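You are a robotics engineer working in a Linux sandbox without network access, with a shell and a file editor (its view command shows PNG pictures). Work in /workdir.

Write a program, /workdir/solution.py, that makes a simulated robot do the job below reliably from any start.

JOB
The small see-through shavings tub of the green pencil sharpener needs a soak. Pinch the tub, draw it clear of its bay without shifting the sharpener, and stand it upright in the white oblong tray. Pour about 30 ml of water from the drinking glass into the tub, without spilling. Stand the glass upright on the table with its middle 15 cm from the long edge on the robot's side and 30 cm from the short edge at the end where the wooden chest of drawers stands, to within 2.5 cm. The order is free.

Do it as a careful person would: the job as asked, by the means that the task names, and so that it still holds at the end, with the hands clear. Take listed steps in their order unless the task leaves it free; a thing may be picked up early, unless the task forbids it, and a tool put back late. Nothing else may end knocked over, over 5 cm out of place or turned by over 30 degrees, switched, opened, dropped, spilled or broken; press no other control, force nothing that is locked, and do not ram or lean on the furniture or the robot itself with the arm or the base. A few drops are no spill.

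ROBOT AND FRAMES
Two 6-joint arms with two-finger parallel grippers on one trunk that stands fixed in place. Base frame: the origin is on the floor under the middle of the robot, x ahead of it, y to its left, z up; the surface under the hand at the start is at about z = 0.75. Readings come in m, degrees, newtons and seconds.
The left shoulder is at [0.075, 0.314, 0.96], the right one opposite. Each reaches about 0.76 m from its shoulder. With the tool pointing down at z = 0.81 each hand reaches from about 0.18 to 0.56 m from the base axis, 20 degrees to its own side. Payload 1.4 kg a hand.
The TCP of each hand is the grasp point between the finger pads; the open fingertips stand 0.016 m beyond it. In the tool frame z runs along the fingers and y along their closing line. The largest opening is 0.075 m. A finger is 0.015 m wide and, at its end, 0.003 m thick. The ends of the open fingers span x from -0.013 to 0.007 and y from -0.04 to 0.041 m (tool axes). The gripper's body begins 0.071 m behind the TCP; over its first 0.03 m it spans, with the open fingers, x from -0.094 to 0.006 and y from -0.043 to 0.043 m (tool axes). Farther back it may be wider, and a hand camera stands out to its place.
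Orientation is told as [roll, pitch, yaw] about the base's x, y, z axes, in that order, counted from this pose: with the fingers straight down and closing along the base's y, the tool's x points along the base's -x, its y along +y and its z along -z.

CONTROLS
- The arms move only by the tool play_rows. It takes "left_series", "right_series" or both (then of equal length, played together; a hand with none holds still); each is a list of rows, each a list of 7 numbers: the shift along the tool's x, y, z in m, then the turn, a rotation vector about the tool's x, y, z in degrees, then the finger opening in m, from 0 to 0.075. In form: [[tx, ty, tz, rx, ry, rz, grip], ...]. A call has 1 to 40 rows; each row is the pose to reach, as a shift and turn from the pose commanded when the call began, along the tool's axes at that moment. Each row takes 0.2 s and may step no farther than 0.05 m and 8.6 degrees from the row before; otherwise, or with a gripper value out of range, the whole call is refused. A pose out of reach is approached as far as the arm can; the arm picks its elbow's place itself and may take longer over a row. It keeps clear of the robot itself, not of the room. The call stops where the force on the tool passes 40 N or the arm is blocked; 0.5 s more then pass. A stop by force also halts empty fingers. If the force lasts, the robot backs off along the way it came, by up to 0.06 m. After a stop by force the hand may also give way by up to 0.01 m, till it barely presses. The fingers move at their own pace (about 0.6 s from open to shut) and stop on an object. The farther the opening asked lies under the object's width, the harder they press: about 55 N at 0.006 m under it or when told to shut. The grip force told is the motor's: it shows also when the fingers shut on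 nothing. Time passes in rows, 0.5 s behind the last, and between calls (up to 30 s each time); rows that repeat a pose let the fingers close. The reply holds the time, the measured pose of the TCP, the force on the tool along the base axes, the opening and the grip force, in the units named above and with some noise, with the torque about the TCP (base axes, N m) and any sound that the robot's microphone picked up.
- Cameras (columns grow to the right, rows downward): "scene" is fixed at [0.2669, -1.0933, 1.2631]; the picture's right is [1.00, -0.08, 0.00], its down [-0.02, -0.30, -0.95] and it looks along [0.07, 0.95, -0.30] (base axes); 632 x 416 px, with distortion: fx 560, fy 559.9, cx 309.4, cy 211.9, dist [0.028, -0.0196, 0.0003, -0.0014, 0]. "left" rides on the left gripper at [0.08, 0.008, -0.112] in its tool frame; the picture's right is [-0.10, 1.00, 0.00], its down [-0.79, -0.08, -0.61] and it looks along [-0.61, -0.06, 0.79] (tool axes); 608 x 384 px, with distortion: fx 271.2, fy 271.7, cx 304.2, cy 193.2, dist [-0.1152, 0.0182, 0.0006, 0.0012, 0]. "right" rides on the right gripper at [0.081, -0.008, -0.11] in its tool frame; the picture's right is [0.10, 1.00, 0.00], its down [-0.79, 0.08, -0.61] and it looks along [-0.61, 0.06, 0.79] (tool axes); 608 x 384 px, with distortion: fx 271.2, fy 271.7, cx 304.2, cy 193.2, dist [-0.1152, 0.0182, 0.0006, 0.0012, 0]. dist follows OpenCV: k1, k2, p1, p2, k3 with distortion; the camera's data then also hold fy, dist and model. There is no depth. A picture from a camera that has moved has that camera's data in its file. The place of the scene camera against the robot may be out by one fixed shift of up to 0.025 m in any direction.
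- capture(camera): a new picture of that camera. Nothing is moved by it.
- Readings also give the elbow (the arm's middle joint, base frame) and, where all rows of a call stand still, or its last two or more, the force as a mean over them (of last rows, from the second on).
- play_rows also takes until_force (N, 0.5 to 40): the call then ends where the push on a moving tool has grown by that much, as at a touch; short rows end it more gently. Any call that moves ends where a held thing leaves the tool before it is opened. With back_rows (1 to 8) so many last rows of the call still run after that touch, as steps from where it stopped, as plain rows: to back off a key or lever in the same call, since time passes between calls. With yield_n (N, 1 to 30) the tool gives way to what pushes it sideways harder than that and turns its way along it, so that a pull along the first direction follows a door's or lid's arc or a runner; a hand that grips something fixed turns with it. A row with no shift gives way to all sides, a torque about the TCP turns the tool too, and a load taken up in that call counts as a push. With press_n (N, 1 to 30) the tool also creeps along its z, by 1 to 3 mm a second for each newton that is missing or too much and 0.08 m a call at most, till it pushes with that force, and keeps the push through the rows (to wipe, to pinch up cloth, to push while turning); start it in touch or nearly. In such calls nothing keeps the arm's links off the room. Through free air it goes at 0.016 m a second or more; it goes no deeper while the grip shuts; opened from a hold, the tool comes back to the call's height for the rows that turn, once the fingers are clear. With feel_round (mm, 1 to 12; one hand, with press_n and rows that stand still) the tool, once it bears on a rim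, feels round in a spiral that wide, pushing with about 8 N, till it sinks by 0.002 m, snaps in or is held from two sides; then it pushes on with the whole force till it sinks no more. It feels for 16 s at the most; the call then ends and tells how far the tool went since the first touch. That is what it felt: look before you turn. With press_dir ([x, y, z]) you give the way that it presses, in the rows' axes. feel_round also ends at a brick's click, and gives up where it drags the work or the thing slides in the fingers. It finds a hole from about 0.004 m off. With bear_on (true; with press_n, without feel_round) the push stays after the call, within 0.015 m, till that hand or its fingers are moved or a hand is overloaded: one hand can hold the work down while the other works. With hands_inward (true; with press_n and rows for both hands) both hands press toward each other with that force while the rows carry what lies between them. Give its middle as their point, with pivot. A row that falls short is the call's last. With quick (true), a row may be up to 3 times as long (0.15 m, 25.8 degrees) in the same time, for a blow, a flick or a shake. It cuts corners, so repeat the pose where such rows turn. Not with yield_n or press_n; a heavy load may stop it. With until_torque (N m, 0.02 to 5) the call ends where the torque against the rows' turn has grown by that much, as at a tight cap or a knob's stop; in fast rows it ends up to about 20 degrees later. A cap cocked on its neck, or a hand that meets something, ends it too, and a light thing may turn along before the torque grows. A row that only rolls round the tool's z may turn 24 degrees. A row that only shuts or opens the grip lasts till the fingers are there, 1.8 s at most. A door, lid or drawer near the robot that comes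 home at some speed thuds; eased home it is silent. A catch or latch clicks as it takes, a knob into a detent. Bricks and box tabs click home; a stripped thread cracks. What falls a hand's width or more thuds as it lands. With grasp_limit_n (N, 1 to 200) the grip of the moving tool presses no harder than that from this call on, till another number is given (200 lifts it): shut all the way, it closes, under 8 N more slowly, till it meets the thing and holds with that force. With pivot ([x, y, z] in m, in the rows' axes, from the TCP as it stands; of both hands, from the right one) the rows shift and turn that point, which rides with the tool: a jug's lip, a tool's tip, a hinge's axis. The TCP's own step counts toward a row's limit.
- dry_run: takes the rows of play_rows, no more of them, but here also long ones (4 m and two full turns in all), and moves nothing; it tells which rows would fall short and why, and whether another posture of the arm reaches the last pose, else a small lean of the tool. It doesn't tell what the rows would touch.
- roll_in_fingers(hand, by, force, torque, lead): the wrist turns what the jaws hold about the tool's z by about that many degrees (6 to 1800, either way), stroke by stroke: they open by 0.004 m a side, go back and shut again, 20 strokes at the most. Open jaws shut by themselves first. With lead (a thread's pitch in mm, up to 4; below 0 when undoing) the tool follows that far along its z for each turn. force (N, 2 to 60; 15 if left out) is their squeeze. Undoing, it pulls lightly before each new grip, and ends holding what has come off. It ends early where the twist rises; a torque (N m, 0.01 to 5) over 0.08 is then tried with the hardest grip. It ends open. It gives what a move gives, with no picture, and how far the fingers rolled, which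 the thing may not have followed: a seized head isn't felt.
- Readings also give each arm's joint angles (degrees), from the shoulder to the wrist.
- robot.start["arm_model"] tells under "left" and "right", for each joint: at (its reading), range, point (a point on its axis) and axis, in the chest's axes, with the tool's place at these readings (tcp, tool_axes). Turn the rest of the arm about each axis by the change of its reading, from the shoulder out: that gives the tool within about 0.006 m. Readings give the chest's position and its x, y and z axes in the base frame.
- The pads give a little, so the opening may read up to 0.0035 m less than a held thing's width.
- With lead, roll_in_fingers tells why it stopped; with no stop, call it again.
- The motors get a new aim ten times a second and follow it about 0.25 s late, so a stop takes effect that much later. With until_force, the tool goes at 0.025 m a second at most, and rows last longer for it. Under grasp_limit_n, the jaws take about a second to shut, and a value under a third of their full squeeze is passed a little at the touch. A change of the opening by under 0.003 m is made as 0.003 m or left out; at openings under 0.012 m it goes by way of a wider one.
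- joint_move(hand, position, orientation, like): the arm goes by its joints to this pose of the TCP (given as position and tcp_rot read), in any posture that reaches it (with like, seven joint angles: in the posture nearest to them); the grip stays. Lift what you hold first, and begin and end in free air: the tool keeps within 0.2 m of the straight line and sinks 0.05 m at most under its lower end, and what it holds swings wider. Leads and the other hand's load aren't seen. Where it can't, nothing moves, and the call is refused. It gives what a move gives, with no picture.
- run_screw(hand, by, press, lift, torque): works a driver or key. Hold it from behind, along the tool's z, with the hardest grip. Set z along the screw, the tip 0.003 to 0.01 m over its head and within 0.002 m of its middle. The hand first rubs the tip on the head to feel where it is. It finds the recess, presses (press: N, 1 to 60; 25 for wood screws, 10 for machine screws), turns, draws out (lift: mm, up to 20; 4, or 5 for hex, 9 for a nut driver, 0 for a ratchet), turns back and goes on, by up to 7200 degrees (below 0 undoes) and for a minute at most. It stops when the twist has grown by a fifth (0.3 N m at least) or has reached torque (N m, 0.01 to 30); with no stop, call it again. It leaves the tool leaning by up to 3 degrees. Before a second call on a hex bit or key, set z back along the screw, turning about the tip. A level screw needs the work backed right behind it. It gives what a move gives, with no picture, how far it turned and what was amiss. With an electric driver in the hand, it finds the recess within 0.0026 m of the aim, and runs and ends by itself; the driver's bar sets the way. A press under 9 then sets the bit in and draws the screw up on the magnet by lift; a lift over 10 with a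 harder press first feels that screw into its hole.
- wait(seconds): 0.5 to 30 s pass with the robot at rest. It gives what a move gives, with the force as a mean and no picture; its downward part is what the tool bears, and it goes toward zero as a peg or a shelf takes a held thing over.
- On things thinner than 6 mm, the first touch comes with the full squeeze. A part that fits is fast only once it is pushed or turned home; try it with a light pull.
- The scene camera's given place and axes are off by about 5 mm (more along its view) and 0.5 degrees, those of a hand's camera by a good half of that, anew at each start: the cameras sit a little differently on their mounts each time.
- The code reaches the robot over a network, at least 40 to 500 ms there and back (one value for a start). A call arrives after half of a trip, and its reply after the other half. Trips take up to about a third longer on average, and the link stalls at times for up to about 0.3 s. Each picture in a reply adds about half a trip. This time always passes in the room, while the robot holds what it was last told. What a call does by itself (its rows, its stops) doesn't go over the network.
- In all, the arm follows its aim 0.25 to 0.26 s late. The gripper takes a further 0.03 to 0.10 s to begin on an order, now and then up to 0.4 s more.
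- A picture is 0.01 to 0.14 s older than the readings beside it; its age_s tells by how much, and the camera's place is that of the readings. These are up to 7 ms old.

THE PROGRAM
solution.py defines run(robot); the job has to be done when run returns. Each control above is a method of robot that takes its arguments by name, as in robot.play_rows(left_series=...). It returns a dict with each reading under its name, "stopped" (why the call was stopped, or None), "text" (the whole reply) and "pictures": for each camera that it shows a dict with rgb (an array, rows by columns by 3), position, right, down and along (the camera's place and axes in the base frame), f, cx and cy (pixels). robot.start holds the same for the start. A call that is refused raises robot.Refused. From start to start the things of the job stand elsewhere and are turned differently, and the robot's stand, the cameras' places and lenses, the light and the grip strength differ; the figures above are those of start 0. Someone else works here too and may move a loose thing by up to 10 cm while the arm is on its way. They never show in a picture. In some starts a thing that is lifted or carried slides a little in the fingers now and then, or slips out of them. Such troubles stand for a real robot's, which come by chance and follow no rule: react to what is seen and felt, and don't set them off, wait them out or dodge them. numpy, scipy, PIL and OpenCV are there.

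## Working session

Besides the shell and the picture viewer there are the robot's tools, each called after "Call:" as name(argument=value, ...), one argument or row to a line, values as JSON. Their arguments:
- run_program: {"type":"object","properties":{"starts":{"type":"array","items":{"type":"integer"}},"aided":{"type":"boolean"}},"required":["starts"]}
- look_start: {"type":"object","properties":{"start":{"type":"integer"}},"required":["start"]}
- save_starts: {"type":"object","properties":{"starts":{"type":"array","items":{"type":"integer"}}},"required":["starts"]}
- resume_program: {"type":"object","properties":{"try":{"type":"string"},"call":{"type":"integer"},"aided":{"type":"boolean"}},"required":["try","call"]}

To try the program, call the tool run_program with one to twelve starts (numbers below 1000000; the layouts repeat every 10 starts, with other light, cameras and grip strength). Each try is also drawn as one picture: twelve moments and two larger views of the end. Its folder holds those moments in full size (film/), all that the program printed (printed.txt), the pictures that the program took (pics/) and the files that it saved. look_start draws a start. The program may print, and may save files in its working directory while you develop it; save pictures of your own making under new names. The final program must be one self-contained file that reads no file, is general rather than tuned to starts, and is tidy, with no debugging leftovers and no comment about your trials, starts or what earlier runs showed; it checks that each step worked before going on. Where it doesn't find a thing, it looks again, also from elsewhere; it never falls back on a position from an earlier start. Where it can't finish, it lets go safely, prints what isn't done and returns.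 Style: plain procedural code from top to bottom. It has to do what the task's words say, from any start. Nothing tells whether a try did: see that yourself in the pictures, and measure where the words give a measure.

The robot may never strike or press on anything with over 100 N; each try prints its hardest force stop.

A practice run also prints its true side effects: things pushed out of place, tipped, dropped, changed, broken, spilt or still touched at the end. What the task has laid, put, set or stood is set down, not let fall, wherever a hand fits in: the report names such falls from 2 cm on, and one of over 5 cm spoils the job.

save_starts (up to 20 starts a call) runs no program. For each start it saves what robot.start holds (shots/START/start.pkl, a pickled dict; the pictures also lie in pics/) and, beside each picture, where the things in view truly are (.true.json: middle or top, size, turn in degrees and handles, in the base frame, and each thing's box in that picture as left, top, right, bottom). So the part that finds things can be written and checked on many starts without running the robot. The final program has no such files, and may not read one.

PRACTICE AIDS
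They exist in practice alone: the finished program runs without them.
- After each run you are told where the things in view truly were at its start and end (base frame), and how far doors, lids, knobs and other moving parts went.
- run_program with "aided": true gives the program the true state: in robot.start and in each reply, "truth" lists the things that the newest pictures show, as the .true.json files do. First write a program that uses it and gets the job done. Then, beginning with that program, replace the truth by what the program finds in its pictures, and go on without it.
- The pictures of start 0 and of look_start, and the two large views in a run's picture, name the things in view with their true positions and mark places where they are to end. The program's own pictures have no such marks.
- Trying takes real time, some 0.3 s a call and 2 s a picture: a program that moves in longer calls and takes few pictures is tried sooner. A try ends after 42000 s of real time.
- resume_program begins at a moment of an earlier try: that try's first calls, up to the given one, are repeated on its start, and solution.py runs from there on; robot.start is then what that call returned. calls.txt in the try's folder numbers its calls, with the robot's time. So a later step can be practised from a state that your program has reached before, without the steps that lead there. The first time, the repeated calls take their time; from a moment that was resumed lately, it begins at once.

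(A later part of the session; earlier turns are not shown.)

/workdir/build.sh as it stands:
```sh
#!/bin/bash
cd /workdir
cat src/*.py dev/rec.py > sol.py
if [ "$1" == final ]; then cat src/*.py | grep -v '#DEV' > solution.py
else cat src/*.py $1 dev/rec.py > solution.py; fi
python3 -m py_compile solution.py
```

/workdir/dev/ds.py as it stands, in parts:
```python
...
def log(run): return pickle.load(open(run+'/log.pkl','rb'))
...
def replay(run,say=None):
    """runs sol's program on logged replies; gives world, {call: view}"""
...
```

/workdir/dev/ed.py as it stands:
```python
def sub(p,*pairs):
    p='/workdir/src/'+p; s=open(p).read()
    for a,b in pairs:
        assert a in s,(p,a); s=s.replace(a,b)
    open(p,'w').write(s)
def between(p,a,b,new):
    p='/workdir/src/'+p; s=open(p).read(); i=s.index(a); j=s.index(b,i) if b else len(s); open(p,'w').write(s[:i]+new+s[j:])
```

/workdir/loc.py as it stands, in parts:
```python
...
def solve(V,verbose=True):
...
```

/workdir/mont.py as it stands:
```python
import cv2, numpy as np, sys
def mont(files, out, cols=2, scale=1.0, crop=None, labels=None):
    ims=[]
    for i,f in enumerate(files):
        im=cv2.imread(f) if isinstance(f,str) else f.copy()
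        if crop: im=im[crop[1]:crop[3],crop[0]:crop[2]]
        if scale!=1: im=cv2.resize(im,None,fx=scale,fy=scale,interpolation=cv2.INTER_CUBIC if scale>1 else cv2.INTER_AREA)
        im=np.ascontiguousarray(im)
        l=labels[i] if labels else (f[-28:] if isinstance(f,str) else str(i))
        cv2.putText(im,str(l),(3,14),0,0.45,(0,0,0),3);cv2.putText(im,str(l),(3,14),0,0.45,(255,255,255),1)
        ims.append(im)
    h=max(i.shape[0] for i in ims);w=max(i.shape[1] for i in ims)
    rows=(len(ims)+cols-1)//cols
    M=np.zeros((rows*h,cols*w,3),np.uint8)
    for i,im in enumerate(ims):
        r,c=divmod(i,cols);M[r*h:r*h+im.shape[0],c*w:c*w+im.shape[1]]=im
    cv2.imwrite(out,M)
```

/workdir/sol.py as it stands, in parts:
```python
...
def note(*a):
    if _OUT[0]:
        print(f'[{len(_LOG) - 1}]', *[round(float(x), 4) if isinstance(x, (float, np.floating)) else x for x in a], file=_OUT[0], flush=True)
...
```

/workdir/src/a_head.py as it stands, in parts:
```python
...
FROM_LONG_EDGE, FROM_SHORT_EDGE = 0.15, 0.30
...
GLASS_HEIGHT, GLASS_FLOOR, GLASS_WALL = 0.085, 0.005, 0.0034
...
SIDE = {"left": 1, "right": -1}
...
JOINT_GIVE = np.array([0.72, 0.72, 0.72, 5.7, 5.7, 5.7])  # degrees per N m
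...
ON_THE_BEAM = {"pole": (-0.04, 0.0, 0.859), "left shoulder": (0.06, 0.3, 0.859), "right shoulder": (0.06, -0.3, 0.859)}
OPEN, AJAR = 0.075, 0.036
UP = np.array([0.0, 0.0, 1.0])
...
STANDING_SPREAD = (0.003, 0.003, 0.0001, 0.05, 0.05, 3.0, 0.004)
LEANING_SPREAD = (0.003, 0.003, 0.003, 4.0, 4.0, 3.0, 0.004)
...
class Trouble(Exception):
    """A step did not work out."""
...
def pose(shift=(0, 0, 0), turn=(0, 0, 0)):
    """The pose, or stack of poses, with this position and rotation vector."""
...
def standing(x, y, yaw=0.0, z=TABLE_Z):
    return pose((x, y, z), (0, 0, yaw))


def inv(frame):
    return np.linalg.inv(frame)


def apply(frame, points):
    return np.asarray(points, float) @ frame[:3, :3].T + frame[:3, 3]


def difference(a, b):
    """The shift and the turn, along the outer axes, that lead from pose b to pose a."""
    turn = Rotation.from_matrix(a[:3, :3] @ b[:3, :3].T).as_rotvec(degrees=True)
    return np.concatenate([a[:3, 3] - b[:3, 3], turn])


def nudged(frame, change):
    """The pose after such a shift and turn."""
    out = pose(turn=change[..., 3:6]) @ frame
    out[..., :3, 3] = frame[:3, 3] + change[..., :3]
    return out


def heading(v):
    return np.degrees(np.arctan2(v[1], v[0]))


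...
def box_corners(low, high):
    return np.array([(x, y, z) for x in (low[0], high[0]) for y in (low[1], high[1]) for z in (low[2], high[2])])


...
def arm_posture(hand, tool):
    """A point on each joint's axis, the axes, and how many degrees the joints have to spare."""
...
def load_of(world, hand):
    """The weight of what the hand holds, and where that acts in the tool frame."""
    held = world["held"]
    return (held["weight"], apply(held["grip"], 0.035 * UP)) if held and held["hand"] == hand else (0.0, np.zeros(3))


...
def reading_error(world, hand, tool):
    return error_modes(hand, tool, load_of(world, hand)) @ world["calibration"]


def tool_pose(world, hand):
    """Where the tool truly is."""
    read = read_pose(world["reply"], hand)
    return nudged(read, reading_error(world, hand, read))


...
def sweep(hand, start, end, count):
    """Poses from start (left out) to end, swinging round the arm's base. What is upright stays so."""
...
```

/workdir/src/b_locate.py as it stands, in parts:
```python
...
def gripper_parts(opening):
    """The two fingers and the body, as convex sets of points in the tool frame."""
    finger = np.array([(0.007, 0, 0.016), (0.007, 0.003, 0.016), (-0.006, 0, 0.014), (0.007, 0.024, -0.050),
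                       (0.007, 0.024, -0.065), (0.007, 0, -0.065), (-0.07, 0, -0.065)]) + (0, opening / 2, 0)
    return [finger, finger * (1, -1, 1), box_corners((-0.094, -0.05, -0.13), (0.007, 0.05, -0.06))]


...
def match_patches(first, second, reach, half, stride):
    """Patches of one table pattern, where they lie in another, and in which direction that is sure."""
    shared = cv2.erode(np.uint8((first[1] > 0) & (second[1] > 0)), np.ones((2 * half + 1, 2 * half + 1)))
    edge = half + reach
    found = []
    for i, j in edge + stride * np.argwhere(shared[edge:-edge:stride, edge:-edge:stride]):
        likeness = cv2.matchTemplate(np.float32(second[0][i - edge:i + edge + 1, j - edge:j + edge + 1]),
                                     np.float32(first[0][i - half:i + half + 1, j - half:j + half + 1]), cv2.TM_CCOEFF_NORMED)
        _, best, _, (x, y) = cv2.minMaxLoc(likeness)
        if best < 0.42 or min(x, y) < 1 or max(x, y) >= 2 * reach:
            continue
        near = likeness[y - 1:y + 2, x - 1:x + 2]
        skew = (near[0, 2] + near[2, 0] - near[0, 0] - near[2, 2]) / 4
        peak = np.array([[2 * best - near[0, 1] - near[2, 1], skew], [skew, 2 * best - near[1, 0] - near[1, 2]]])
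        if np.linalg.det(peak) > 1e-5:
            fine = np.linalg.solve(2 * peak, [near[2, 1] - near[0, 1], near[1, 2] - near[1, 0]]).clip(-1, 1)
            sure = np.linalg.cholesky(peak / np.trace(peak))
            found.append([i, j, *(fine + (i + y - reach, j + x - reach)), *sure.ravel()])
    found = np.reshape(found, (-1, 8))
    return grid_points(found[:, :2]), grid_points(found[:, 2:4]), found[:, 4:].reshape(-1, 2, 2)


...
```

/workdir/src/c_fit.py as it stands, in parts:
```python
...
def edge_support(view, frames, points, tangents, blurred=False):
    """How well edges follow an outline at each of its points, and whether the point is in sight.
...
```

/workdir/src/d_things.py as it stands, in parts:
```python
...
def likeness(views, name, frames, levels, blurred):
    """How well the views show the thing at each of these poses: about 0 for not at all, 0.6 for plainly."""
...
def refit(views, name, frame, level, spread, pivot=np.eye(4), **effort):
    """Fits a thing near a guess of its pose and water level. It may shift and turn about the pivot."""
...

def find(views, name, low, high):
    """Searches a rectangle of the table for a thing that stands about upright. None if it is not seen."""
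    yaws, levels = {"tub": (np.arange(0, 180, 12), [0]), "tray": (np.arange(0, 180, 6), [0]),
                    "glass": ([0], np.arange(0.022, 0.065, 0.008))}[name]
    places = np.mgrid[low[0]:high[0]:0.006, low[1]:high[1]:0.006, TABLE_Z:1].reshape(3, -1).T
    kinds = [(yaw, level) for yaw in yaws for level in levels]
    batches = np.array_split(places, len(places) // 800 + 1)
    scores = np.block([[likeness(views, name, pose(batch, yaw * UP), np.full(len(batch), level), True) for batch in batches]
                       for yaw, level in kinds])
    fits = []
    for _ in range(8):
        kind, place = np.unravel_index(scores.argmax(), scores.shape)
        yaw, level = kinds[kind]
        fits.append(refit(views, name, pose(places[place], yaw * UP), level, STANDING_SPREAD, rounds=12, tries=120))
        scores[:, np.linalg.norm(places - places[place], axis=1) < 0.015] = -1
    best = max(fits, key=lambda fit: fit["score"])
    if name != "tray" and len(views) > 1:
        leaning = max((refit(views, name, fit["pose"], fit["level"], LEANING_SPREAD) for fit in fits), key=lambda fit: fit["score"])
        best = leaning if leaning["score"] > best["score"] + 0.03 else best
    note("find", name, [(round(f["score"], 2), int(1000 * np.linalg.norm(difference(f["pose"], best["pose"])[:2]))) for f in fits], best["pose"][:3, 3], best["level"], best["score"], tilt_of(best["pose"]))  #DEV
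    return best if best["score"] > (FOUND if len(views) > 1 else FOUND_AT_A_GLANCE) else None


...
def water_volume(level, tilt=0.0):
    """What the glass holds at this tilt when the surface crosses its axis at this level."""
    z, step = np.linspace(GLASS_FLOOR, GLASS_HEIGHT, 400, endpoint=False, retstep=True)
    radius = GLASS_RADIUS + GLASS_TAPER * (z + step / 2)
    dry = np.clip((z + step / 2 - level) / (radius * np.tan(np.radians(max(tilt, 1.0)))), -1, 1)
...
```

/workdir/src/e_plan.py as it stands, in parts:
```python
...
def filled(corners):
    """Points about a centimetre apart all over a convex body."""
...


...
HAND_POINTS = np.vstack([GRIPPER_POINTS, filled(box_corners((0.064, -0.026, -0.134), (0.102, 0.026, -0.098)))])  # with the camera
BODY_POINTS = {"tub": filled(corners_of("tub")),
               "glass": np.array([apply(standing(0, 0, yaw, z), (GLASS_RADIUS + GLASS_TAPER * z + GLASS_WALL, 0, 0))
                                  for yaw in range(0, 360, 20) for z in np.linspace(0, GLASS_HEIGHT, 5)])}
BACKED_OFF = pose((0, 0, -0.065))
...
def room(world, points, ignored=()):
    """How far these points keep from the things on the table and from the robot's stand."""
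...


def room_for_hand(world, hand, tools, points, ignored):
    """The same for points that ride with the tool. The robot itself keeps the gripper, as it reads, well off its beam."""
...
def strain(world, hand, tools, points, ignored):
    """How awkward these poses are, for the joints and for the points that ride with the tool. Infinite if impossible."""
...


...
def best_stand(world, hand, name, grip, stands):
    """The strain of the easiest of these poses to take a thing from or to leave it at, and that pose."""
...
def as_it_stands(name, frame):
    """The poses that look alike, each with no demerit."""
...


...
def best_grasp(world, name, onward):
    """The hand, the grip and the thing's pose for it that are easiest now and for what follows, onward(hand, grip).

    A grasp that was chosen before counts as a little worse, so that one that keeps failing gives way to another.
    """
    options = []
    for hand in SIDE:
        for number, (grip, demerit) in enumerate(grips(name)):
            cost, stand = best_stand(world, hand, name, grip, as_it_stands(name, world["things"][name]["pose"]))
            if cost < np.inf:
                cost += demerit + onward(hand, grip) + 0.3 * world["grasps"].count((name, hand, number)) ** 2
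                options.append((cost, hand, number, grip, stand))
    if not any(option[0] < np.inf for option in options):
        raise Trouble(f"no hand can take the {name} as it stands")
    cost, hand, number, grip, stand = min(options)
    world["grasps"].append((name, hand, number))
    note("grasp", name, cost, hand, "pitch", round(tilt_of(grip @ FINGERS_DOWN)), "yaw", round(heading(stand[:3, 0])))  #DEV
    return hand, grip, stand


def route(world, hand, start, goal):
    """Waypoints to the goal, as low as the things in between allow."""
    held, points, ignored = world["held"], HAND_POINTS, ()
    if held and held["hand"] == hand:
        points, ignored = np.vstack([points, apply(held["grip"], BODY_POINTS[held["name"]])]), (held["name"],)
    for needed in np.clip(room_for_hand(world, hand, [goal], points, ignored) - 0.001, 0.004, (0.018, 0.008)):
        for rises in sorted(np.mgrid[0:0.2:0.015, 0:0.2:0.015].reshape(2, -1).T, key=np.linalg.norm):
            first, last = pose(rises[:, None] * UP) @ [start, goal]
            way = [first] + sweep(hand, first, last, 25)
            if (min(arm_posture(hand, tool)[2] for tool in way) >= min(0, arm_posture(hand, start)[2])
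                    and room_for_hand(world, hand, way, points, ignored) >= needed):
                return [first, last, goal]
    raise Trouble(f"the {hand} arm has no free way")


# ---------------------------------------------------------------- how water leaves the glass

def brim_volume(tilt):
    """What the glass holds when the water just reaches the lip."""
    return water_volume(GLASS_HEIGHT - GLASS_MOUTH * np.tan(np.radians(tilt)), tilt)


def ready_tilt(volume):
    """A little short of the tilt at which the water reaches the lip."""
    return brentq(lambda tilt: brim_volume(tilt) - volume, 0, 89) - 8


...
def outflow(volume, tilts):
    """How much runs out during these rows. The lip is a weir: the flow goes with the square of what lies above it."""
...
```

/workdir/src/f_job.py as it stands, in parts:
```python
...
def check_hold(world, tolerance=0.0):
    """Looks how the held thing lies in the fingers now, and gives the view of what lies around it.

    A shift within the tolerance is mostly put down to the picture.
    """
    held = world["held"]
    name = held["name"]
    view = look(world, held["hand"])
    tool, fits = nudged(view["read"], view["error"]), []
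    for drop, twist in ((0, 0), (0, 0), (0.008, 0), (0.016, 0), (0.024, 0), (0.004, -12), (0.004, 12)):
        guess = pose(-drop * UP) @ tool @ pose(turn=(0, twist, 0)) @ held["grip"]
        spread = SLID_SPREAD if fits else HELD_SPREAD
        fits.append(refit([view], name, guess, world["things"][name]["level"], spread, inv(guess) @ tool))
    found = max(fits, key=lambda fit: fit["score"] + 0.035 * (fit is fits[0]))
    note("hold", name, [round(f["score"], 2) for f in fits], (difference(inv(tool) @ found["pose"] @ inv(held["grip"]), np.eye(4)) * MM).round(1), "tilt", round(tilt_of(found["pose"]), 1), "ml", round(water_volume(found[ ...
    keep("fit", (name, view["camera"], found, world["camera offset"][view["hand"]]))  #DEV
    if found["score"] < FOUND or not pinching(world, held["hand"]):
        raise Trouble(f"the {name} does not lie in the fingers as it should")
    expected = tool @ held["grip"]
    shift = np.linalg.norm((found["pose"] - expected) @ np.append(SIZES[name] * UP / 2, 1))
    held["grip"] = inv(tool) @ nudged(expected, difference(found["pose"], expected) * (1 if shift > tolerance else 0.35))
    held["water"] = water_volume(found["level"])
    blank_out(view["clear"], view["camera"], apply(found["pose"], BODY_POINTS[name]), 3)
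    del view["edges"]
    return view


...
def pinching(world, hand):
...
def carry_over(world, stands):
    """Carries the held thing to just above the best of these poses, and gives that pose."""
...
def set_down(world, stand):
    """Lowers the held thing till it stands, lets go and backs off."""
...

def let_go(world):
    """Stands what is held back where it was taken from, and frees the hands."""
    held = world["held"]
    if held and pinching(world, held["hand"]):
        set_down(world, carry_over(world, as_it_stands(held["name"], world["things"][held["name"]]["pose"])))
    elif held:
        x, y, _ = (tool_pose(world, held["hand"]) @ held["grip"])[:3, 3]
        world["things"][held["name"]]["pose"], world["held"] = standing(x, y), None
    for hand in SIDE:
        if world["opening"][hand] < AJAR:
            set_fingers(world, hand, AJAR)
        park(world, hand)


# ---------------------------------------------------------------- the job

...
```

```bash
cd /workdir/dev; cp -r ../src /tmp/src_027; grep -n "grasps" t8.py; python3 - <<'E'
from ed import *
between('e_plan.py','def route(','\n\n# ---------------------------------------------------------------- how water','''def route(world, hand, start, goal):
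    """Waypoints to the goal, clear of the things in between. What is held keeps low, in case it slips."""
    held = world["held"] if load_of(world, hand)[0] else None

    def gaps(tools):
        if not held:
            return np.array([room_for_hand(world, hand, tools, HAND_POINTS, ())])
        body = np.vstack([apply(tool @ held["grip"], BODY_POINTS[held["name"]]) for tool in tools])
        return np.array([room_for_hand(world, hand, tools, HAND_POINTS, [held["name"]]), room(world, body, [held["name"]])])

    needed = np.clip(gaps([start, goal] if held else [goal]) - 0.001, 0.003, 0.008)
    least, best = np.inf, None
    for rises in sorted(np.mgrid[0:0.2:0.015, 0:0.2:0.015].reshape(2, -1).T, key=np.linalg.norm):
        if np.linalg.norm(rises) >= least:
            break
        first, last = pose(rises[:, None] * UP) @ [start, goal]
        way = sweep(hand, first, last, 30)
        if min(arm_posture(hand, tool)[2] for tool in way) >= min(0, arm_posture(hand, start)[2]):
            left = gaps(way)
            cost = np.linalg.norm(rises) + (3 if held else 15) * np.sum(np.clip(0.018 - left, 0, None))
            if np.all(left >= needed) and cost < least:
                least, best = cost, [first, last, goal]
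    if not best:
        raise Trouble(f"the {hand} arm has no free way")
    return best
''')
sub('f_job.py',('''    held = world["held"]
    cost, stand = best_stand(world, held["hand"], held["name"], held["grip"], stands)
''','''    held = world["held"]
    now = tool_pose(world, held["hand"]) @ held["grip"]
    stands = [(stand, demerit + abs(difference(stand, now)[5]) / 500) for stand, demerit in stands]
    cost, stand = best_stand(world, held["hand"], held["name"], held["grip"], stands)
'''))
between('f_job.py','def let_go(','    for hand in SIDE:\n        if world["opening"]','''def let_go(world):
    """Stands what is held about where it was taken from, on the spot if it can, and frees the hands."""
    held = world["held"]
    if held:
        name, now = held["name"], tool_pose(world, held["hand"]) @ held["grip"]
        thing = world["things"][name]
        below = standing(*now[:2, 3], heading(now[:3, 0]), thing["pose"][2, 3])
        close_by = np.linalg.norm(difference(below, thing["pose"])[:2]) < 0.04
        if not pinching(world, held["hand"]):
            thing["pose"], world["held"] = below, None
        elif close_by and room(world, apply(below, BODY_POINTS[name]), [name]) > 0.002:
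            set_down(world, below)
        else:
            set_down(world, carry_over(world, as_it_stands(name, thing["pose"])))
''')
E
grep -n "def mk" -A 8 t8.py
```

```text
7:def mk(tub,tray,gl,c):
8-    return {'things':{'tub':{'pose':standing(*tub)},'tray':{'pose':standing(*tray)},'glass':{'pose':standing(*gl),'level':.038},'sharpener':{'pose':standing(c[0]+.22,c[1]+.55)},
9-      'beam':{'pose':standing(.046,0,0,.796)},**{n:{'pose':pose(p)} for n,p in ON_THE_BEAM.items()}},'poured':0,'calibration':np.zeros(42),'held':None,'goal':standing(c[0]+.03,c[1]+.46)}
10-def info(w,h,t,ig): return 'head %4d spare %3d room %3d'%((heading(t[:3,1])+90)%360-180,arm_posture(h,t)[2],1000*room(w,apply(t,HAND_POINTS),ig))
11-if __name__=='__main__':
12-  print(len(HAND_POINTS))
13-  for k,l in enumerate(LAY):
14-    w=mk(*l); t0=time.time(); print('layout',k)
15-    try:
```

```bash
cd /workdir/dev; python3 - <<'E'
from ed import *
sub('e_plan.py',('held = world["held"] if load_of(world, hand)[0] else None','held = world["held"] if world["held"] and world["held"]["hand"] == hand else None'))
E
sed -i "s/'poured':0,'calibration'/'poured':0,'grasps':[],'calibration'/" t8.py; cd ..; ./build.sh; grep -n "def let_go" -A 22 src/f_job.py; cd dev; (timeout 500 python3 t26.py 0 25 > /tmp/fa.txt 2>&1 & timeout 500 python3 t26.py 25 50 > /tmp/fb.txt 2>&1; wait); cat /tmp/fa.txt /tmp/fb.txt | cut -c1-150
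```

```text
172:def let_go(world):
173-    """Stands what is held about where it was taken from, on the spot if it can, and frees the hands."""
174-    held = world["held"]
175-    if held:
176-        name, now = held["name"], tool_pose(world, held["hand"]) @ held["grip"]
177-        thing = world["things"][name]
178-        below = standing(*now[:2, 3], heading(now[:3, 0]), thing["pose"][2, 3])
179-        close_by = np.linalg.norm(difference(below, thing["pose"])[:2]) < 0.04
180-        if not pinching(world, held["hand"]):
181-            thing["pose"], world["held"] = below, None
182-        elif close_by and room(world, apply(below, BODY_POINTS[name]), [name]) > 0.002:
183-            set_down(world, below)
184-        else:
185-            set_down(world, carry_over(world, as_it_stands(name, thing["pose"])))
186-    for hand in SIDE:
187-        if world["opening"][hand] < AJAR:
188-            set_fingers(world, hand, AJAR)
189-        park(world, hand)
190-
191-
192-# ---------------------------------------------------------------- the job
193-
194-def tub_in_tray(world):
0 ok l 0.5 r (130, 0, False) 1.1 0.5 off 0 carry [40, 63]
1 ok l 0.5 r (280, 0, False) 1.0 0.4 off 0 carry [63, 33]
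2 ok l 0.5 r (140, 0, False) 1.0 0.6 off 0 carry [40, 63]
3 ok l 0.6 r (140, 0, False) 1.3 0.3 off 0 carry [40, 33]
4 ok l 0.5 l (70, 0, False) 1.0 0.3 off 0 carry [40, 63]
5 ok l 0.6 r (180, 0, True) 1.9 3.7 off 10 carry [72, 72]
6 ok l 0.5 r (160, 0, False) 1.0 0.5 off 0 carry [40, 63]
7 ok l 1.2 r (280, 0, False) 1.6 1.0 off 0 carry [63, 33]
8 ok l 0.5 r (160, 0, False) 1.1 0.4 off 0 carry [40, 33]
9 ok l 0.5 r (170, 0, False) 1.0 0.5 off 0 carry [40, 63]
10 ok l 0.5 r (130, 0, False) 1.1 0.5 off 0 carry [40, 63]
11 ok l 0.7 r (130, 0, False) 1.1 0.5 off 0 carry [40, 33]
12 ok l 0.5 r (290, 0, False) 1.1 0.7 off 0 carry [63, 33]
13 ok l 0.4 l (210, 0, False) 1.0 3.5 off 10 carry [63, 33]
14 ok l 1.2 l (60, 0, True) 1.7 0.6 off 0 carry [72, 72]
15 ok l 0.8 l (180, 0, True) 2.0 0.6 off 0 carry [72, 72]
16 ok l 0.5 r (130, 0, False) 1.3 0.4 off 0 carry [40, 63]
17 ok l 0.5 l (60, 0, False) 1.0 0.3 off 0 carry [40, 63]
18 ok l 0.7 r (140, 0, False) 1.0 0.6 off 0 carry [40, 63]
19 ok l 2.6 r (270, -20, False) 4.2 4.3 off 9 carry [63, 33]
20 ok l 0.7 r (130, 0, False) 1.1 0.5 off 0 carry [40, 63]
21 ok l 0.5 r (140, 0, False) 1.0 0.6 off 0 carry [40, 63]
22 ok l 1.6 r (290, 0, True) 2.2 0.8 off 0 carry [72, 72]
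23 ok l 0.6 r (130, 0, False) 1.1 0.3 off 0 carry [40, 63]
24 ok l 0.6 r (150, 0, False) 1.3 0.3 off 0 carry [40, 63]
25 ok l 0.6 r (150, 0, False) 1.3 0.3 off 0 carry [40, 33]
26 ok l 0.7 r (140, 0, False) 0.9 0.5 off 0 carry [40, 63]
27 ok l 0.8 r (170, 0, False) 1.0 0.4 off 0 carry [40, 63]
28 ok l 0.4 r (140, 0, False) 1.0 0.5 off 0 carry [40, 63]
29 ok l 1.1 r (120, 0, False) 1.1 0.3 off 0 carry [40, 63]
30 ok l 0.5 r (150, 0, False) 1.0 0.5 off 0 carry [40, 33]
31 ok l 0.4 r (290, 0, False) 1.3 0.4 off 0 carry [63, 33]
32 ok l 0.6 r (280, 0, False) 0.9 0.4 off 0 carry [63, 33]
33 ok l 0.8 r (140, 0, False) 1.0 0.5 off 0 carry [40, 63]
34 ok l 0.6 l (210, 0, False) 1.1 0.4 off 0 carry [40, 33]
35 HM l 2.9 r (120, 20, True) 9.5 0.5 off 0 carry [72, 72]
36 ok l 0.7 r (140, 0, False) 1.5 0.3 off 0 carry [40, 63]
37 ok l 0.7 r (290, 0, False) 1.1 0.3 off 0 carry [63, 33]
38 ok l 1.0 r (100, 20, False) 2.2 0.4 off 0 carry [40, 63]
39 ok l 0.5 l (220, 0, False) 1.0 0.3 off 0 carry [63, 33]
40 ok l 1.3 r (290, 0, True) 1.8 0.8 off 0 carry [72, 72]
41 ok l 0.5 r (150, 0, False) 1.0 0.7 off 0 carry [40, 33]
42 ok l 0.5 r (140, 0, False) 1.0 0.5 off 0 carry [40, 63]
43 ok l 0.7 r (140, 0, False) 1.2 0.4 off 0 carry [40, 63]
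44 ok l 0.4 r (150, 0, False) 1.0 0.6 off 0 carry [40, 33]
45 ok l 0.4 r (140, 0, False) 1.0 0.5 off 0 carry [40, 63]
46 ok l 0.6 l (60, 0, False) 1.0 0.3 off 0 carry [40, 63]
47 ok l 0.6 r (140, 0, False) 1.4 0.3 off 0 carry [40, 63]
48 ok l 0.5 r (290, -20, False) 2.4 0.8 off 0 carry [63, 33]
49 ok l 1.9 r (300, 0, False) 1.5 0.7 off 0 carry [70, 33]
```

```bash
cd /workdir; cat src/*.py | grep -v '#DEV' > /tmp/final.py; python3 -m pyflakes /tmp/final.py; awk 'length>120{print FILENAME": "FNR": "length}' /tmp/final.py | wc -l; awk 'length>125{print FNR": "length": "$0}' /tmp/final.py; wc /tmp/final.py; python3 - <<'E'
import re,ast,collections
s=open('/tmp/final.py').read(); t=ast.parse(s)
loads=collections.Counter(n.id for n in ast.walk(t) if isinstance(n,ast.Name) and isinstance(n.ctx,ast.Load))
for n in t.body:
    names=[n.name] if hasattr(n,'name') else [x.id for x in ast.walk(n) if isinstance(x,ast.Name) and isinstance(x.ctx,ast.Store)]
    for k in names:
        if not loads[k]: print('unused top',k)
    if isinstance(n,ast.FunctionDef):
        L={x.id for x in ast.walk(n) if isinstance(x,ast.Name) and isinstance(x.ctx,ast.Load)}
        S={x.id for x in ast.walk(n) if isinstance(x,ast.Name) and isinstance(x.ctx,ast.Store)}|{a.arg for a in n.args.args}
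        for k in S-L-{'_'}: print('unused',n.name,k)
E
```

```text
25
167: 128:     modes = np.hstack([effects * (1.0, 0.7, 0.9, 2.5, 1.8, 2.0), effects * torques * weight * 0.2, mount, np.eye(6, 3) * 0.006])
360: 126:                                      np.float32(first[0][i - half:i + half + 1, j - half:j + half + 1]), cv2.TM_CCOEFF_NORMED)
531: 126:     outer = [(0.007, y, z) for y, z in ((0.0375, 0.015), (0.040, 0.015), (0.0436, -0.005), (0.0463, -0.015), (0.059, -0.045))]
631: 132:         leaning = max((refit(views, name, fit["pose"], fit["level"], LEANING_SPREAD) for fit in fits), key=lambda fit: fit["score"])
643: 128:         sides = [(line[0] + (x, 0, 0)) @ frames[:, :3, :3].transpose(0, 2, 1) + frames[:, None, :3, 3] for x in (-0.005, 0.005)]
701: 137: GRIPPER_POINTS = np.vstack([filled(part) for part in gripper_parts(AJAR) + [box_corners((-0.08, -0.036, -0.2), (-0.008, 0.036, -0.13))]])
702: 130: HAND_POINTS = np.vstack([GRIPPER_POINTS, filled(box_corners((0.064, -0.026, -0.134), (0.102, 0.026, -0.098)))])  # with the camera
806: 128:     glasses = [(world["goal"] @ pose(shift), np.interp(np.linalg.norm(shift), (0, 0.025, 0.4), (0, 8, 16))) for shift in shifts]
807: 129:     return [(stand, demerit) for glass, demerit in glasses if room(world, apply(glass, BODY_POINTS["glass"]), ("glass",)) > 0.006
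935: 127:     found = max((refit([view], name, thing["pose"], level, STANDING_SPREAD) for level in levels), key=lambda fit: fit["score"])
1130: 136:         world["things"]["glass"]["level"] = brentq(lambda level: water_volume(level) - volume + outflow(volume, tilts), 0, GLASS_HEIGHT)
 1221  7557 59947 /tmp/final.py
unused top run
python3.13: No module named pyflakes
```

```bash
cd /workdir/dev; python3 - <<'E'
from ds import *
ims=[];lab=[]
for run in sorted(glob.glob('../runs/027_*')):
    f=sorted(glob.glob(run+'/film/*.png'))[-1]
    im=cv2.imread(f); print(im.shape)
    r=log(run)[0][2]; p=r['pictures']['scene']
    t=[t for L in log(run) for t in L[2].get('truth') or [] if 'tray' in t['name']]
    t=[x for x in t if x['centre'][2]<.77][0]
    d=np.array(t['centre'])-p['position']; u=p['cx']+p['f']*(d@p['right'])/(d@p['along']); v=p['cy']+p['f']*(d@p['down'])/(d@p['along'])
    s=im.shape[1]/632
    c=cv2.getRectSubPix(im,(int(260*s),int(130*s)),(u*s,v*s-5)); ims.append(cv2.resize(c,(650,325),interpolation=cv2.INTER_CUBIC)); lab.append(run[-3:])
mont(ims,'/workdir/v/a.png',2,labels=lab)
E
```

```text
(400, 640, 3)
(400, 640, 3)
(400, 640, 3)
(400, 640, 3)
(400, 640, 3)
(400, 640, 3)
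(400, 640, 3)
(400, 640, 3)
(400, 640, 3)
(400, 640, 3)
```

View /workdir/v/a.png

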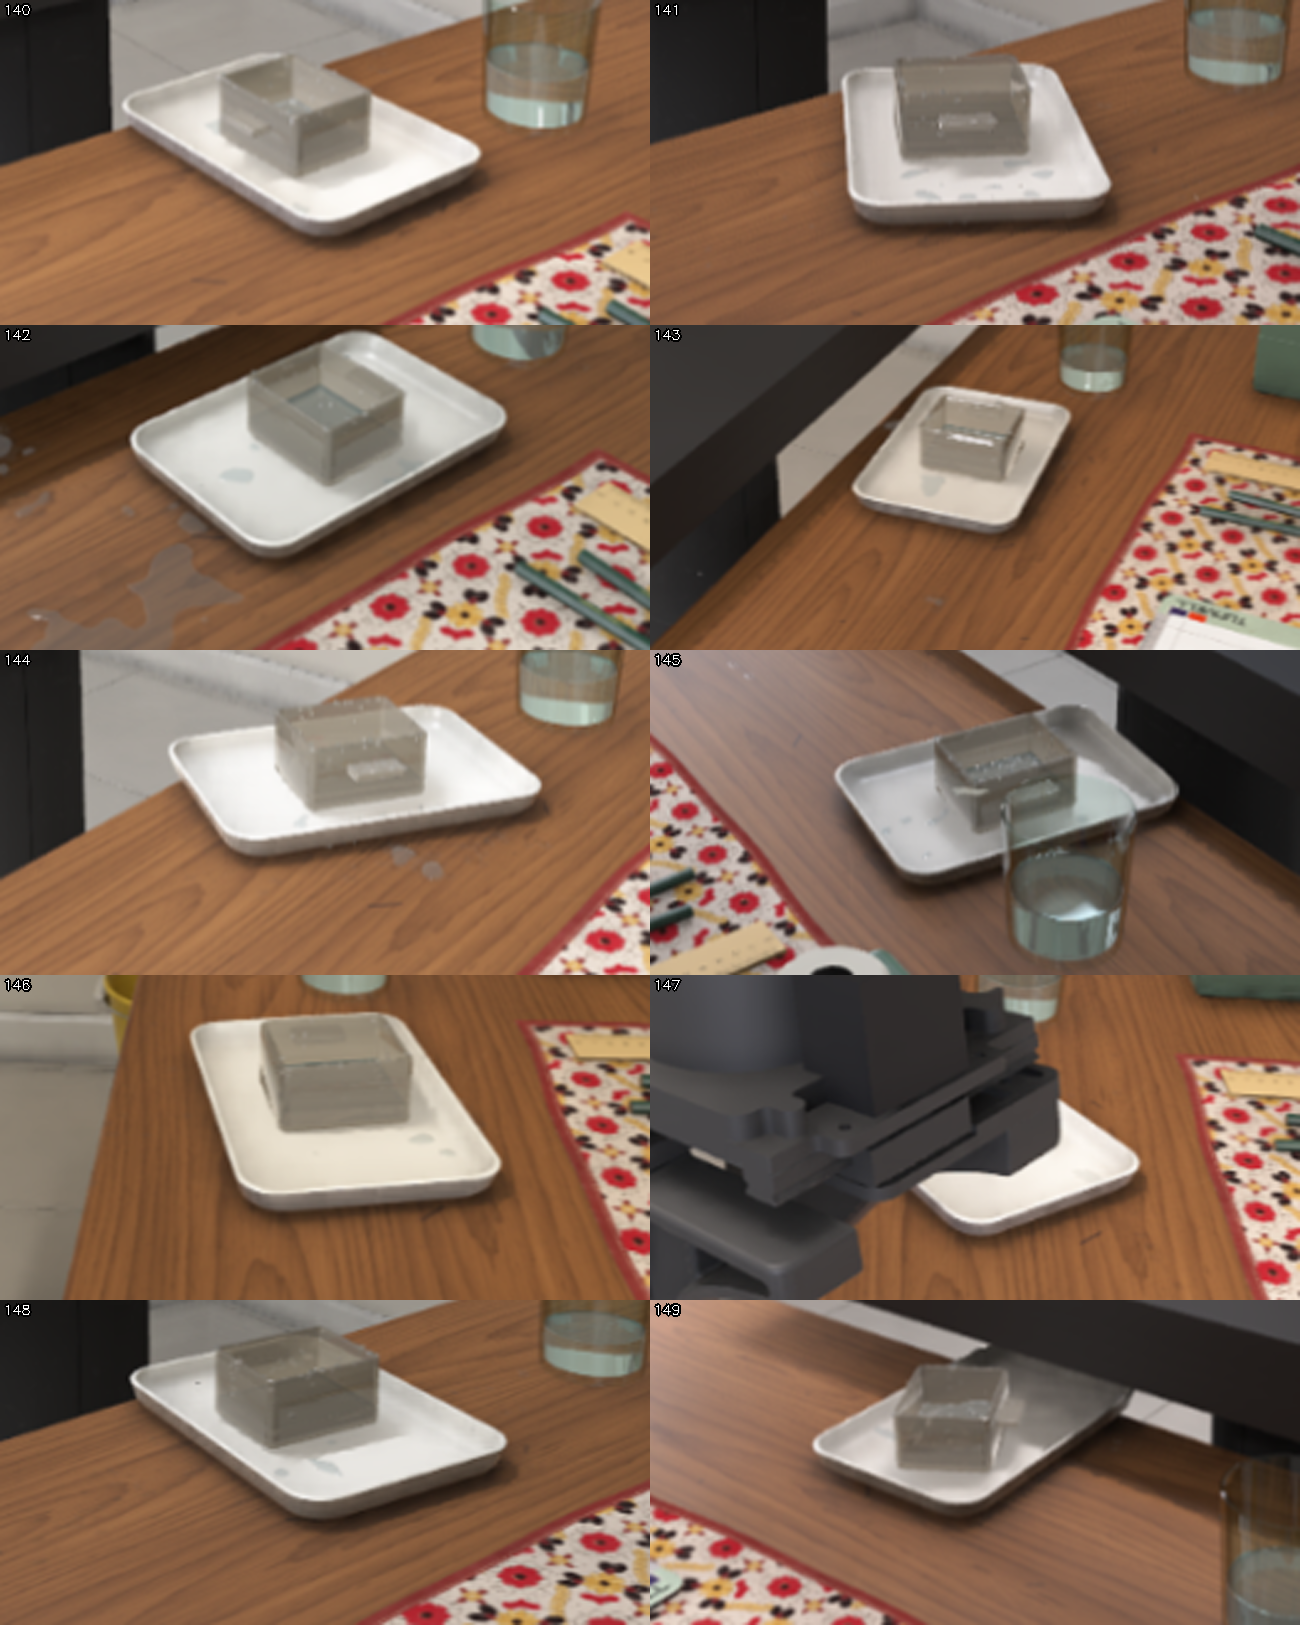

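```bash
cd /workdir; for f in src/*.py; do awk -v f=$f 'length>120 && !/#DEV/{print f":"FNR":"$0}' $f; done
```

```text
src/a_head.py:54:# The scores from which a thing counts as seen: where it was expected, in a search of many views and in one of a single view
src/a_head.py:167:    modes = np.hstack([effects * (1.0, 0.7, 0.9, 2.5, 1.8, 2.0), effects * torques * weight * 0.2, mount, np.eye(6, 3) * 0.006])
src/a_head.py:210:    return nudged(tool, world["trim"][hand] - reading_error(world, hand, tool) - effects @ (weight * torques * JOINT_GIVE))
src/b_locate.py:104:                                     np.float32(first[0][i - half:i + half + 1, j - half:j + half + 1]), cv2.TM_CCOEFF_NORMED)
src/b_locate.py:184:    world["pattern"] = sum(pattern * np.float32(sharpness) ** 2 for pattern, sharpness in patterns) / (weight + 1e-6), weight
src/c_fit.py:62:    outer = [(0.007, y, z) for y, z in ((0.0375, 0.015), (0.040, 0.015), (0.0436, -0.005), (0.0463, -0.015), (0.059, -0.045))]
src/c_fit.py:68:        return np.mean([edge_support(view, view["read"] @ pose(-shifts), *outline, blurred)[0] for view in views], (0, 2))
src/d_things.py:81:    scores = np.block([[likeness(views, name, pose(batch, yaw * UP), np.full(len(batch), level), True) for batch in batches]
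src/d_things.py:91:        leaning = max((refit(views, name, fit["pose"], fit["level"], LEANING_SPREAD) for fit in fits), key=lambda fit: fit["score"])
src/d_things.py:104:        sides = [(line[0] + (x, 0, 0)) @ frames[:, :3, :3].transpose(0, 2, 1) + frames[:, None, :3, 3] for x in (-0.005, 0.005)]
src/e_plan.py:12:GRIPPER_POINTS = np.vstack([filled(part) for part in gripper_parts(AJAR) + [box_corners((-0.08, -0.036, -0.2), (-0.008, 0.036, -0.13))]])
src/e_plan.py:13:HAND_POINTS = np.vstack([GRIPPER_POINTS, filled(box_corners((0.064, -0.026, -0.134), (0.102, 0.026, -0.098)))])  # with the camera
src/e_plan.py:31:    """The same for points that ride with the tool. The robot itself keeps the gripper, as it reads, well off its beam."""
src/e_plan.py:41:    """How awkward these poses are, for the joints and for the points that ride with the tool. Infinite if impossible."""
src/e_plan.py:65:    lip = (-0.01, 0, max(height, 0.04)) if cramped else (-0.01 - 0.0015 * max(0, 36 - tilt), 0, np.clip(height, 0.02, 0.075))
src/e_plan.py:86:        cost = demerit + strain(world, hand, [tool, tool @ BACKED_OFF, pose(0.03 * UP) @ tool], HAND_POINTS, (name, "tray"))
src/e_plan.py:117:    glasses = [(world["goal"] @ pose(shift), np.interp(np.linalg.norm(shift), (0, 0.025, 0.4), (0, 8, 16))) for shift in shifts]
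src/e_plan.py:118:    return [(stand, demerit) for glass, demerit in glasses if room(world, apply(glass, BODY_POINTS["glass"]), ("glass",)) > 0.006
src/e_plan.py:150:        return np.array([room_for_hand(world, hand, tools, HAND_POINTS, [held["name"]]), room(world, body, [held["name"]])])
src/f_job.py:36:    world["goal"] = standing(*np.linalg.solve([front_normal, end_normal], [front - FROM_LONG_EDGE, end - FROM_SHORT_EDGE]))
src/f_job.py:51:    found = max((refit([view], name, thing["pose"], level, STANDING_SPREAD) for level in levels), key=lambda fit: fit["score"])
src/f_job.py:83:    held["grip"] = inv(tool) @ nudged(expected, difference(found["pose"], expected) * (1 if shift > tolerance else 0.35))
src/f_job.py:253:        world["things"]["glass"]["level"] = brentq(lambda level: water_volume(level) - volume + outflow(volume, tilts), 0, GLASS_HEIGHT)
src/f_job.py:307:    world = {"robot": robot, "reply": robot.start, "calibration": np.zeros(42), "held": None, "poured": 0.0, "grasps": [],
src/f_job.py:309:             "opening": dict.fromkeys(SIDE, OPEN), "camera offset": {}, "aim": {}, "command": {}, "lead": {}, "trim": {}}
```

```bash
cd /workdir/dev; python3 - <<'E'
from ed import *
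sub('a_head.py',
('# The scores from which a thing counts as seen: where it was expected, in a search of many views and in one of a single view',
 '# The scores from which a thing counts as seen: where it was expected, anywhere in many views, anywhere in one view'),
('''    modes = np.hstack([effects * (1.0, 0.7, 0.9, 2.5, 1.8, 2.0), effects * torques * weight * 0.2, mount, np.eye(6, 3) * 0.006])
''','''    zeros, sags = effects * (1.0, 0.7, 0.9, 2.5, 1.8, 2.0), effects * torques * weight * 0.2
    modes = np.hstack([zeros, sags, mount, np.eye(6, 3) * 0.006])
'''),
('''    return nudged(tool, world["trim"][hand] - reading_error(world, hand, tool) - effects @ (weight * torques * JOINT_GIVE))
''','''    sag = effects @ (weight * torques * JOINT_GIVE)
    return nudged(tool, world["trim"][hand] - reading_error(world, hand, tool) - sag)
'''))
sub('b_locate.py',
('''        likeness = cv2.matchTemplate(np.float32(second[0][i - edge:i + edge + 1, j - edge:j + edge + 1]),
                                     np.float32(first[0][i - half:i + half + 1, j - half:j + half + 1]), cv2.TM_CCOEFF_NORMED)
        _, best, _, (x, y) = cv2.minMaxLoc(likeness)
''','''        patch = first[0][i - half:i + half + 1, j - half:j + half + 1]
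        window = second[0][i - edge:i + edge + 1, j - edge:j + edge + 1]
        match = cv2.matchTemplate(np.float32(window), np.float32(patch), cv2.TM_CCOEFF_NORMED)
        _, best, _, (x, y) = cv2.minMaxLoc(match)
'''),('near = likeness[y - 1','near = match[y - 1'),
('''    world["pattern"] = sum(pattern * np.float32(sharpness) ** 2 for pattern, sharpness in patterns) / (weight + 1e-6), weight
''','''    total = sum(pattern * np.float32(sharpness) ** 2 for pattern, sharpness in patterns)
    world["pattern"] = total / (weight + 1e-6), weight
'''))
sub('c_fit.py',
('''    outer = [(0.007, y, z) for y, z in ((0.0375, 0.015), (0.040, 0.015), (0.0436, -0.005), (0.0463, -0.015), (0.059, -0.045))]
''','''    outer = [(0.007, y, z) for y, z in ((0.0375, 0.015), (0.040, 0.015), (0.0436, -0.005), (0.0463, -0.015),
                                        (0.059, -0.045))]
'''),
('''        return np.mean([edge_support(view, view["read"] @ pose(-shifts), *outline, blurred)[0] for view in views], (0, 2))
''','''        supports = [edge_support(view, view["read"] @ pose(-shifts), *outline, blurred)[0] for view in views]
        return np.mean(supports, (0, 2))
'''))
sub('d_things.py',
('''    scores = np.block([[likeness(views, name, pose(batch, yaw * UP), np.full(len(batch), level), True) for batch in batches]
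                       for yaw, level in kinds])
''','''    scores = np.block([[likeness(views, name, pose(batch, yaw * UP), np.full(len(batch), level), True)
                        for batch in batches] for yaw, level in kinds])
'''),
('best = max(fits, key=lambda fit: fit["score"])','best = best_of(fits)'),
('max((refit(views, name, fit["pose"], fit["level"], LEANING_SPREAD) for fit in fits), key=lambda fit: fit["score"])','best_of(refit(views, name, fit["pose"], fit["level"], LEANING_SPREAD) for fit in fits)'),
('''def find(views''','''def best_of(fits):
    return max(fits, key=lambda fit: fit["score"])


def find(views'''),
('''        sides = [(line[0] + (x, 0, 0)) @ frames[:, :3, :3].transpose(0, 2, 1) + frames[:, None, :3, 3] for x in (-0.005, 0.005)]
''','''        sides = [(line[0] + (x, 0, 0)) @ frames[:, :3, :3].transpose(0, 2, 1) + frames[:, None, :3, 3]
                 for x in (-0.005, 0.005)]
'''))
between('e_plan.py','GRIPPER_POINTS =','BODY_POINTS =','''WRIST_BOX = box_corners((-0.08, -0.036, -0.2), (-0.008, 0.036, -0.13))
CAMERA_BOX = box_corners((0.064, -0.026, -0.134), (0.102, 0.026, -0.098))
GRIPPER_POINTS = np.vstack([filled(part) for part in gripper_parts(AJAR) + [WRIST_BOX]])
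HAND_POINTS = np.vstack([GRIPPER_POINTS, filled(CAMERA_BOX)])
''')
sub('e_plan.py',
('The same for points that ride with the tool. The robot itself keeps the gripper, as it reads, well off its beam.','The same for points that ride with the tool. The robot keeps the gripper, as it reads, well off its beam.'),
('How awkward these poses are, for the joints and for the points that ride with the tool. Infinite if impossible.','How awkward these poses are for the joints and the points that ride with the tool. Infinite if impossible.'),
('''    lip = (-0.01, 0, max(height, 0.04)) if cramped else (-0.01 - 0.0015 * max(0, 36 - tilt), 0, np.clip(height, 0.02, 0.075))
''','''    if cramped:
        lip = (-0.01, 0, max(height, 0.04))
    else:
        lip = (-0.01 - 0.0015 * max(0, 36 - tilt), 0, np.clip(height, 0.02, 0.075))
'''),
('''        cost = demerit + strain(world, hand, [tool, tool @ BACKED_OFF, pose(0.03 * UP) @ tool], HAND_POINTS, (name, "tray"))
''','''        tools = [tool, tool @ BACKED_OFF, pose(0.03 * UP) @ tool]
        cost = demerit + strain(world, hand, tools, HAND_POINTS, (name, "tray"))
'''),
('''    glasses = [(world["goal"] @ pose(shift), np.interp(np.linalg.norm(shift), (0, 0.025, 0.4), (0, 8, 16))) for shift in shifts]
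    return [(stand, demerit) for glass, demerit in glasses if room(world, apply(glass, BODY_POINTS["glass"]), ("glass",)) > 0.006
''','''    demerits = np.interp(np.linalg.norm(shifts, axis=1), (0, 0.025, 0.4), (0, 8, 16))
    return [(stand, demerit) for glass, demerit in zip(world["goal"] @ pose(shifts), demerits)
            if room(world, apply(glass, BODY_POINTS["glass"]), ("glass",)) > 0.006
'''),
('''        return np.array([room_for_hand(world, hand, tools, HAND_POINTS, [held["name"]]), room(world, body, [held["name"]])])
''','''        itself = [held["name"]]
        return np.array([room_for_hand(world, hand, tools, HAND_POINTS, itself), room(world, body, itself)])
'''),
('    cost, hand, number, grip, stand = min(options)','    _, hand, number, grip, stand = min(options)'),
('note("grasp", name, cost,','note("grasp", name, min(options)[0],'))
sub('f_job.py',
('''    world["goal"] = standing(*np.linalg.solve([front_normal, end_normal], [front - FROM_LONG_EDGE, end - FROM_SHORT_EDGE]))
''','''    offsets = front - FROM_LONG_EDGE, end - FROM_SHORT_EDGE
    world["goal"] = standing(*np.linalg.solve([front_normal, end_normal], offsets))
'''),
('max((refit([view], name, thing["pose"], level, STANDING_SPREAD) for level in levels), key=lambda fit: fit["score"])','best_of(refit([view], name, thing["pose"], level, STANDING_SPREAD) for level in levels)'),
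('''    held["grip"] = inv(tool) @ nudged(expected, difference(found["pose"], expected) * (1 if shift > tolerance else 0.35))
''','''    trust = 1 if shift > tolerance else 0.35
    held["grip"] = inv(tool) @ nudged(expected, trust * difference(found["pose"], expected))
'''),
('''        world["things"]["glass"]["level"] = brentq(lambda level: water_volume(level) - volume + outflow(volume, tilts), 0, GLASS_HEIGHT)
''','''        rest = volume - outflow(volume, tilts)
        world["things"]["glass"]["level"] = brentq(lambda level: water_volume(level) - rest, 0, GLASS_HEIGHT)
'''))
between('f_job.py','    world = {"robot": robot','    for hand in SIDE:\n        take_up','''    world = {"robot": robot, "reply": robot.start, "calibration": np.zeros(42), "camera offset": {},
             "opening": dict.fromkeys(SIDE, OPEN), "aim": {}, "command": {}, "lead": {}, "trim": {},
             "things": {name: {"pose": pose(place)} for name, place in ON_THE_BEAM.items()},
             "held": None, "grasps": [], "poured": 0.0}
''')
E
cd ..; ./build.sh; for f in src/*.py; do awk -v f=$f 'length>120 && !/#DEV/{print f":"FNR":"$0}' $f; done; cd dev; timeout 200 python3 t26.py 0 3; timeout 400 python3 - <<'E'
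from ds import *
w,V=replay('../runs/027_start144'); print(w['poured'])
E
```

```text
0 ok l 0.5 r (130, 0, False) 1.1 0.5 off 0 carry [40, 63]
1 ok l 0.5 r (280, 0, False) 1.0 0.4 off 0 carry [63, 33]
2 ok l 0.5 r (140, 0, False) 1.0 0.6 off 0 carry [40, 63]
Done: 30 ml are in the tub.
29.98969241778488
```

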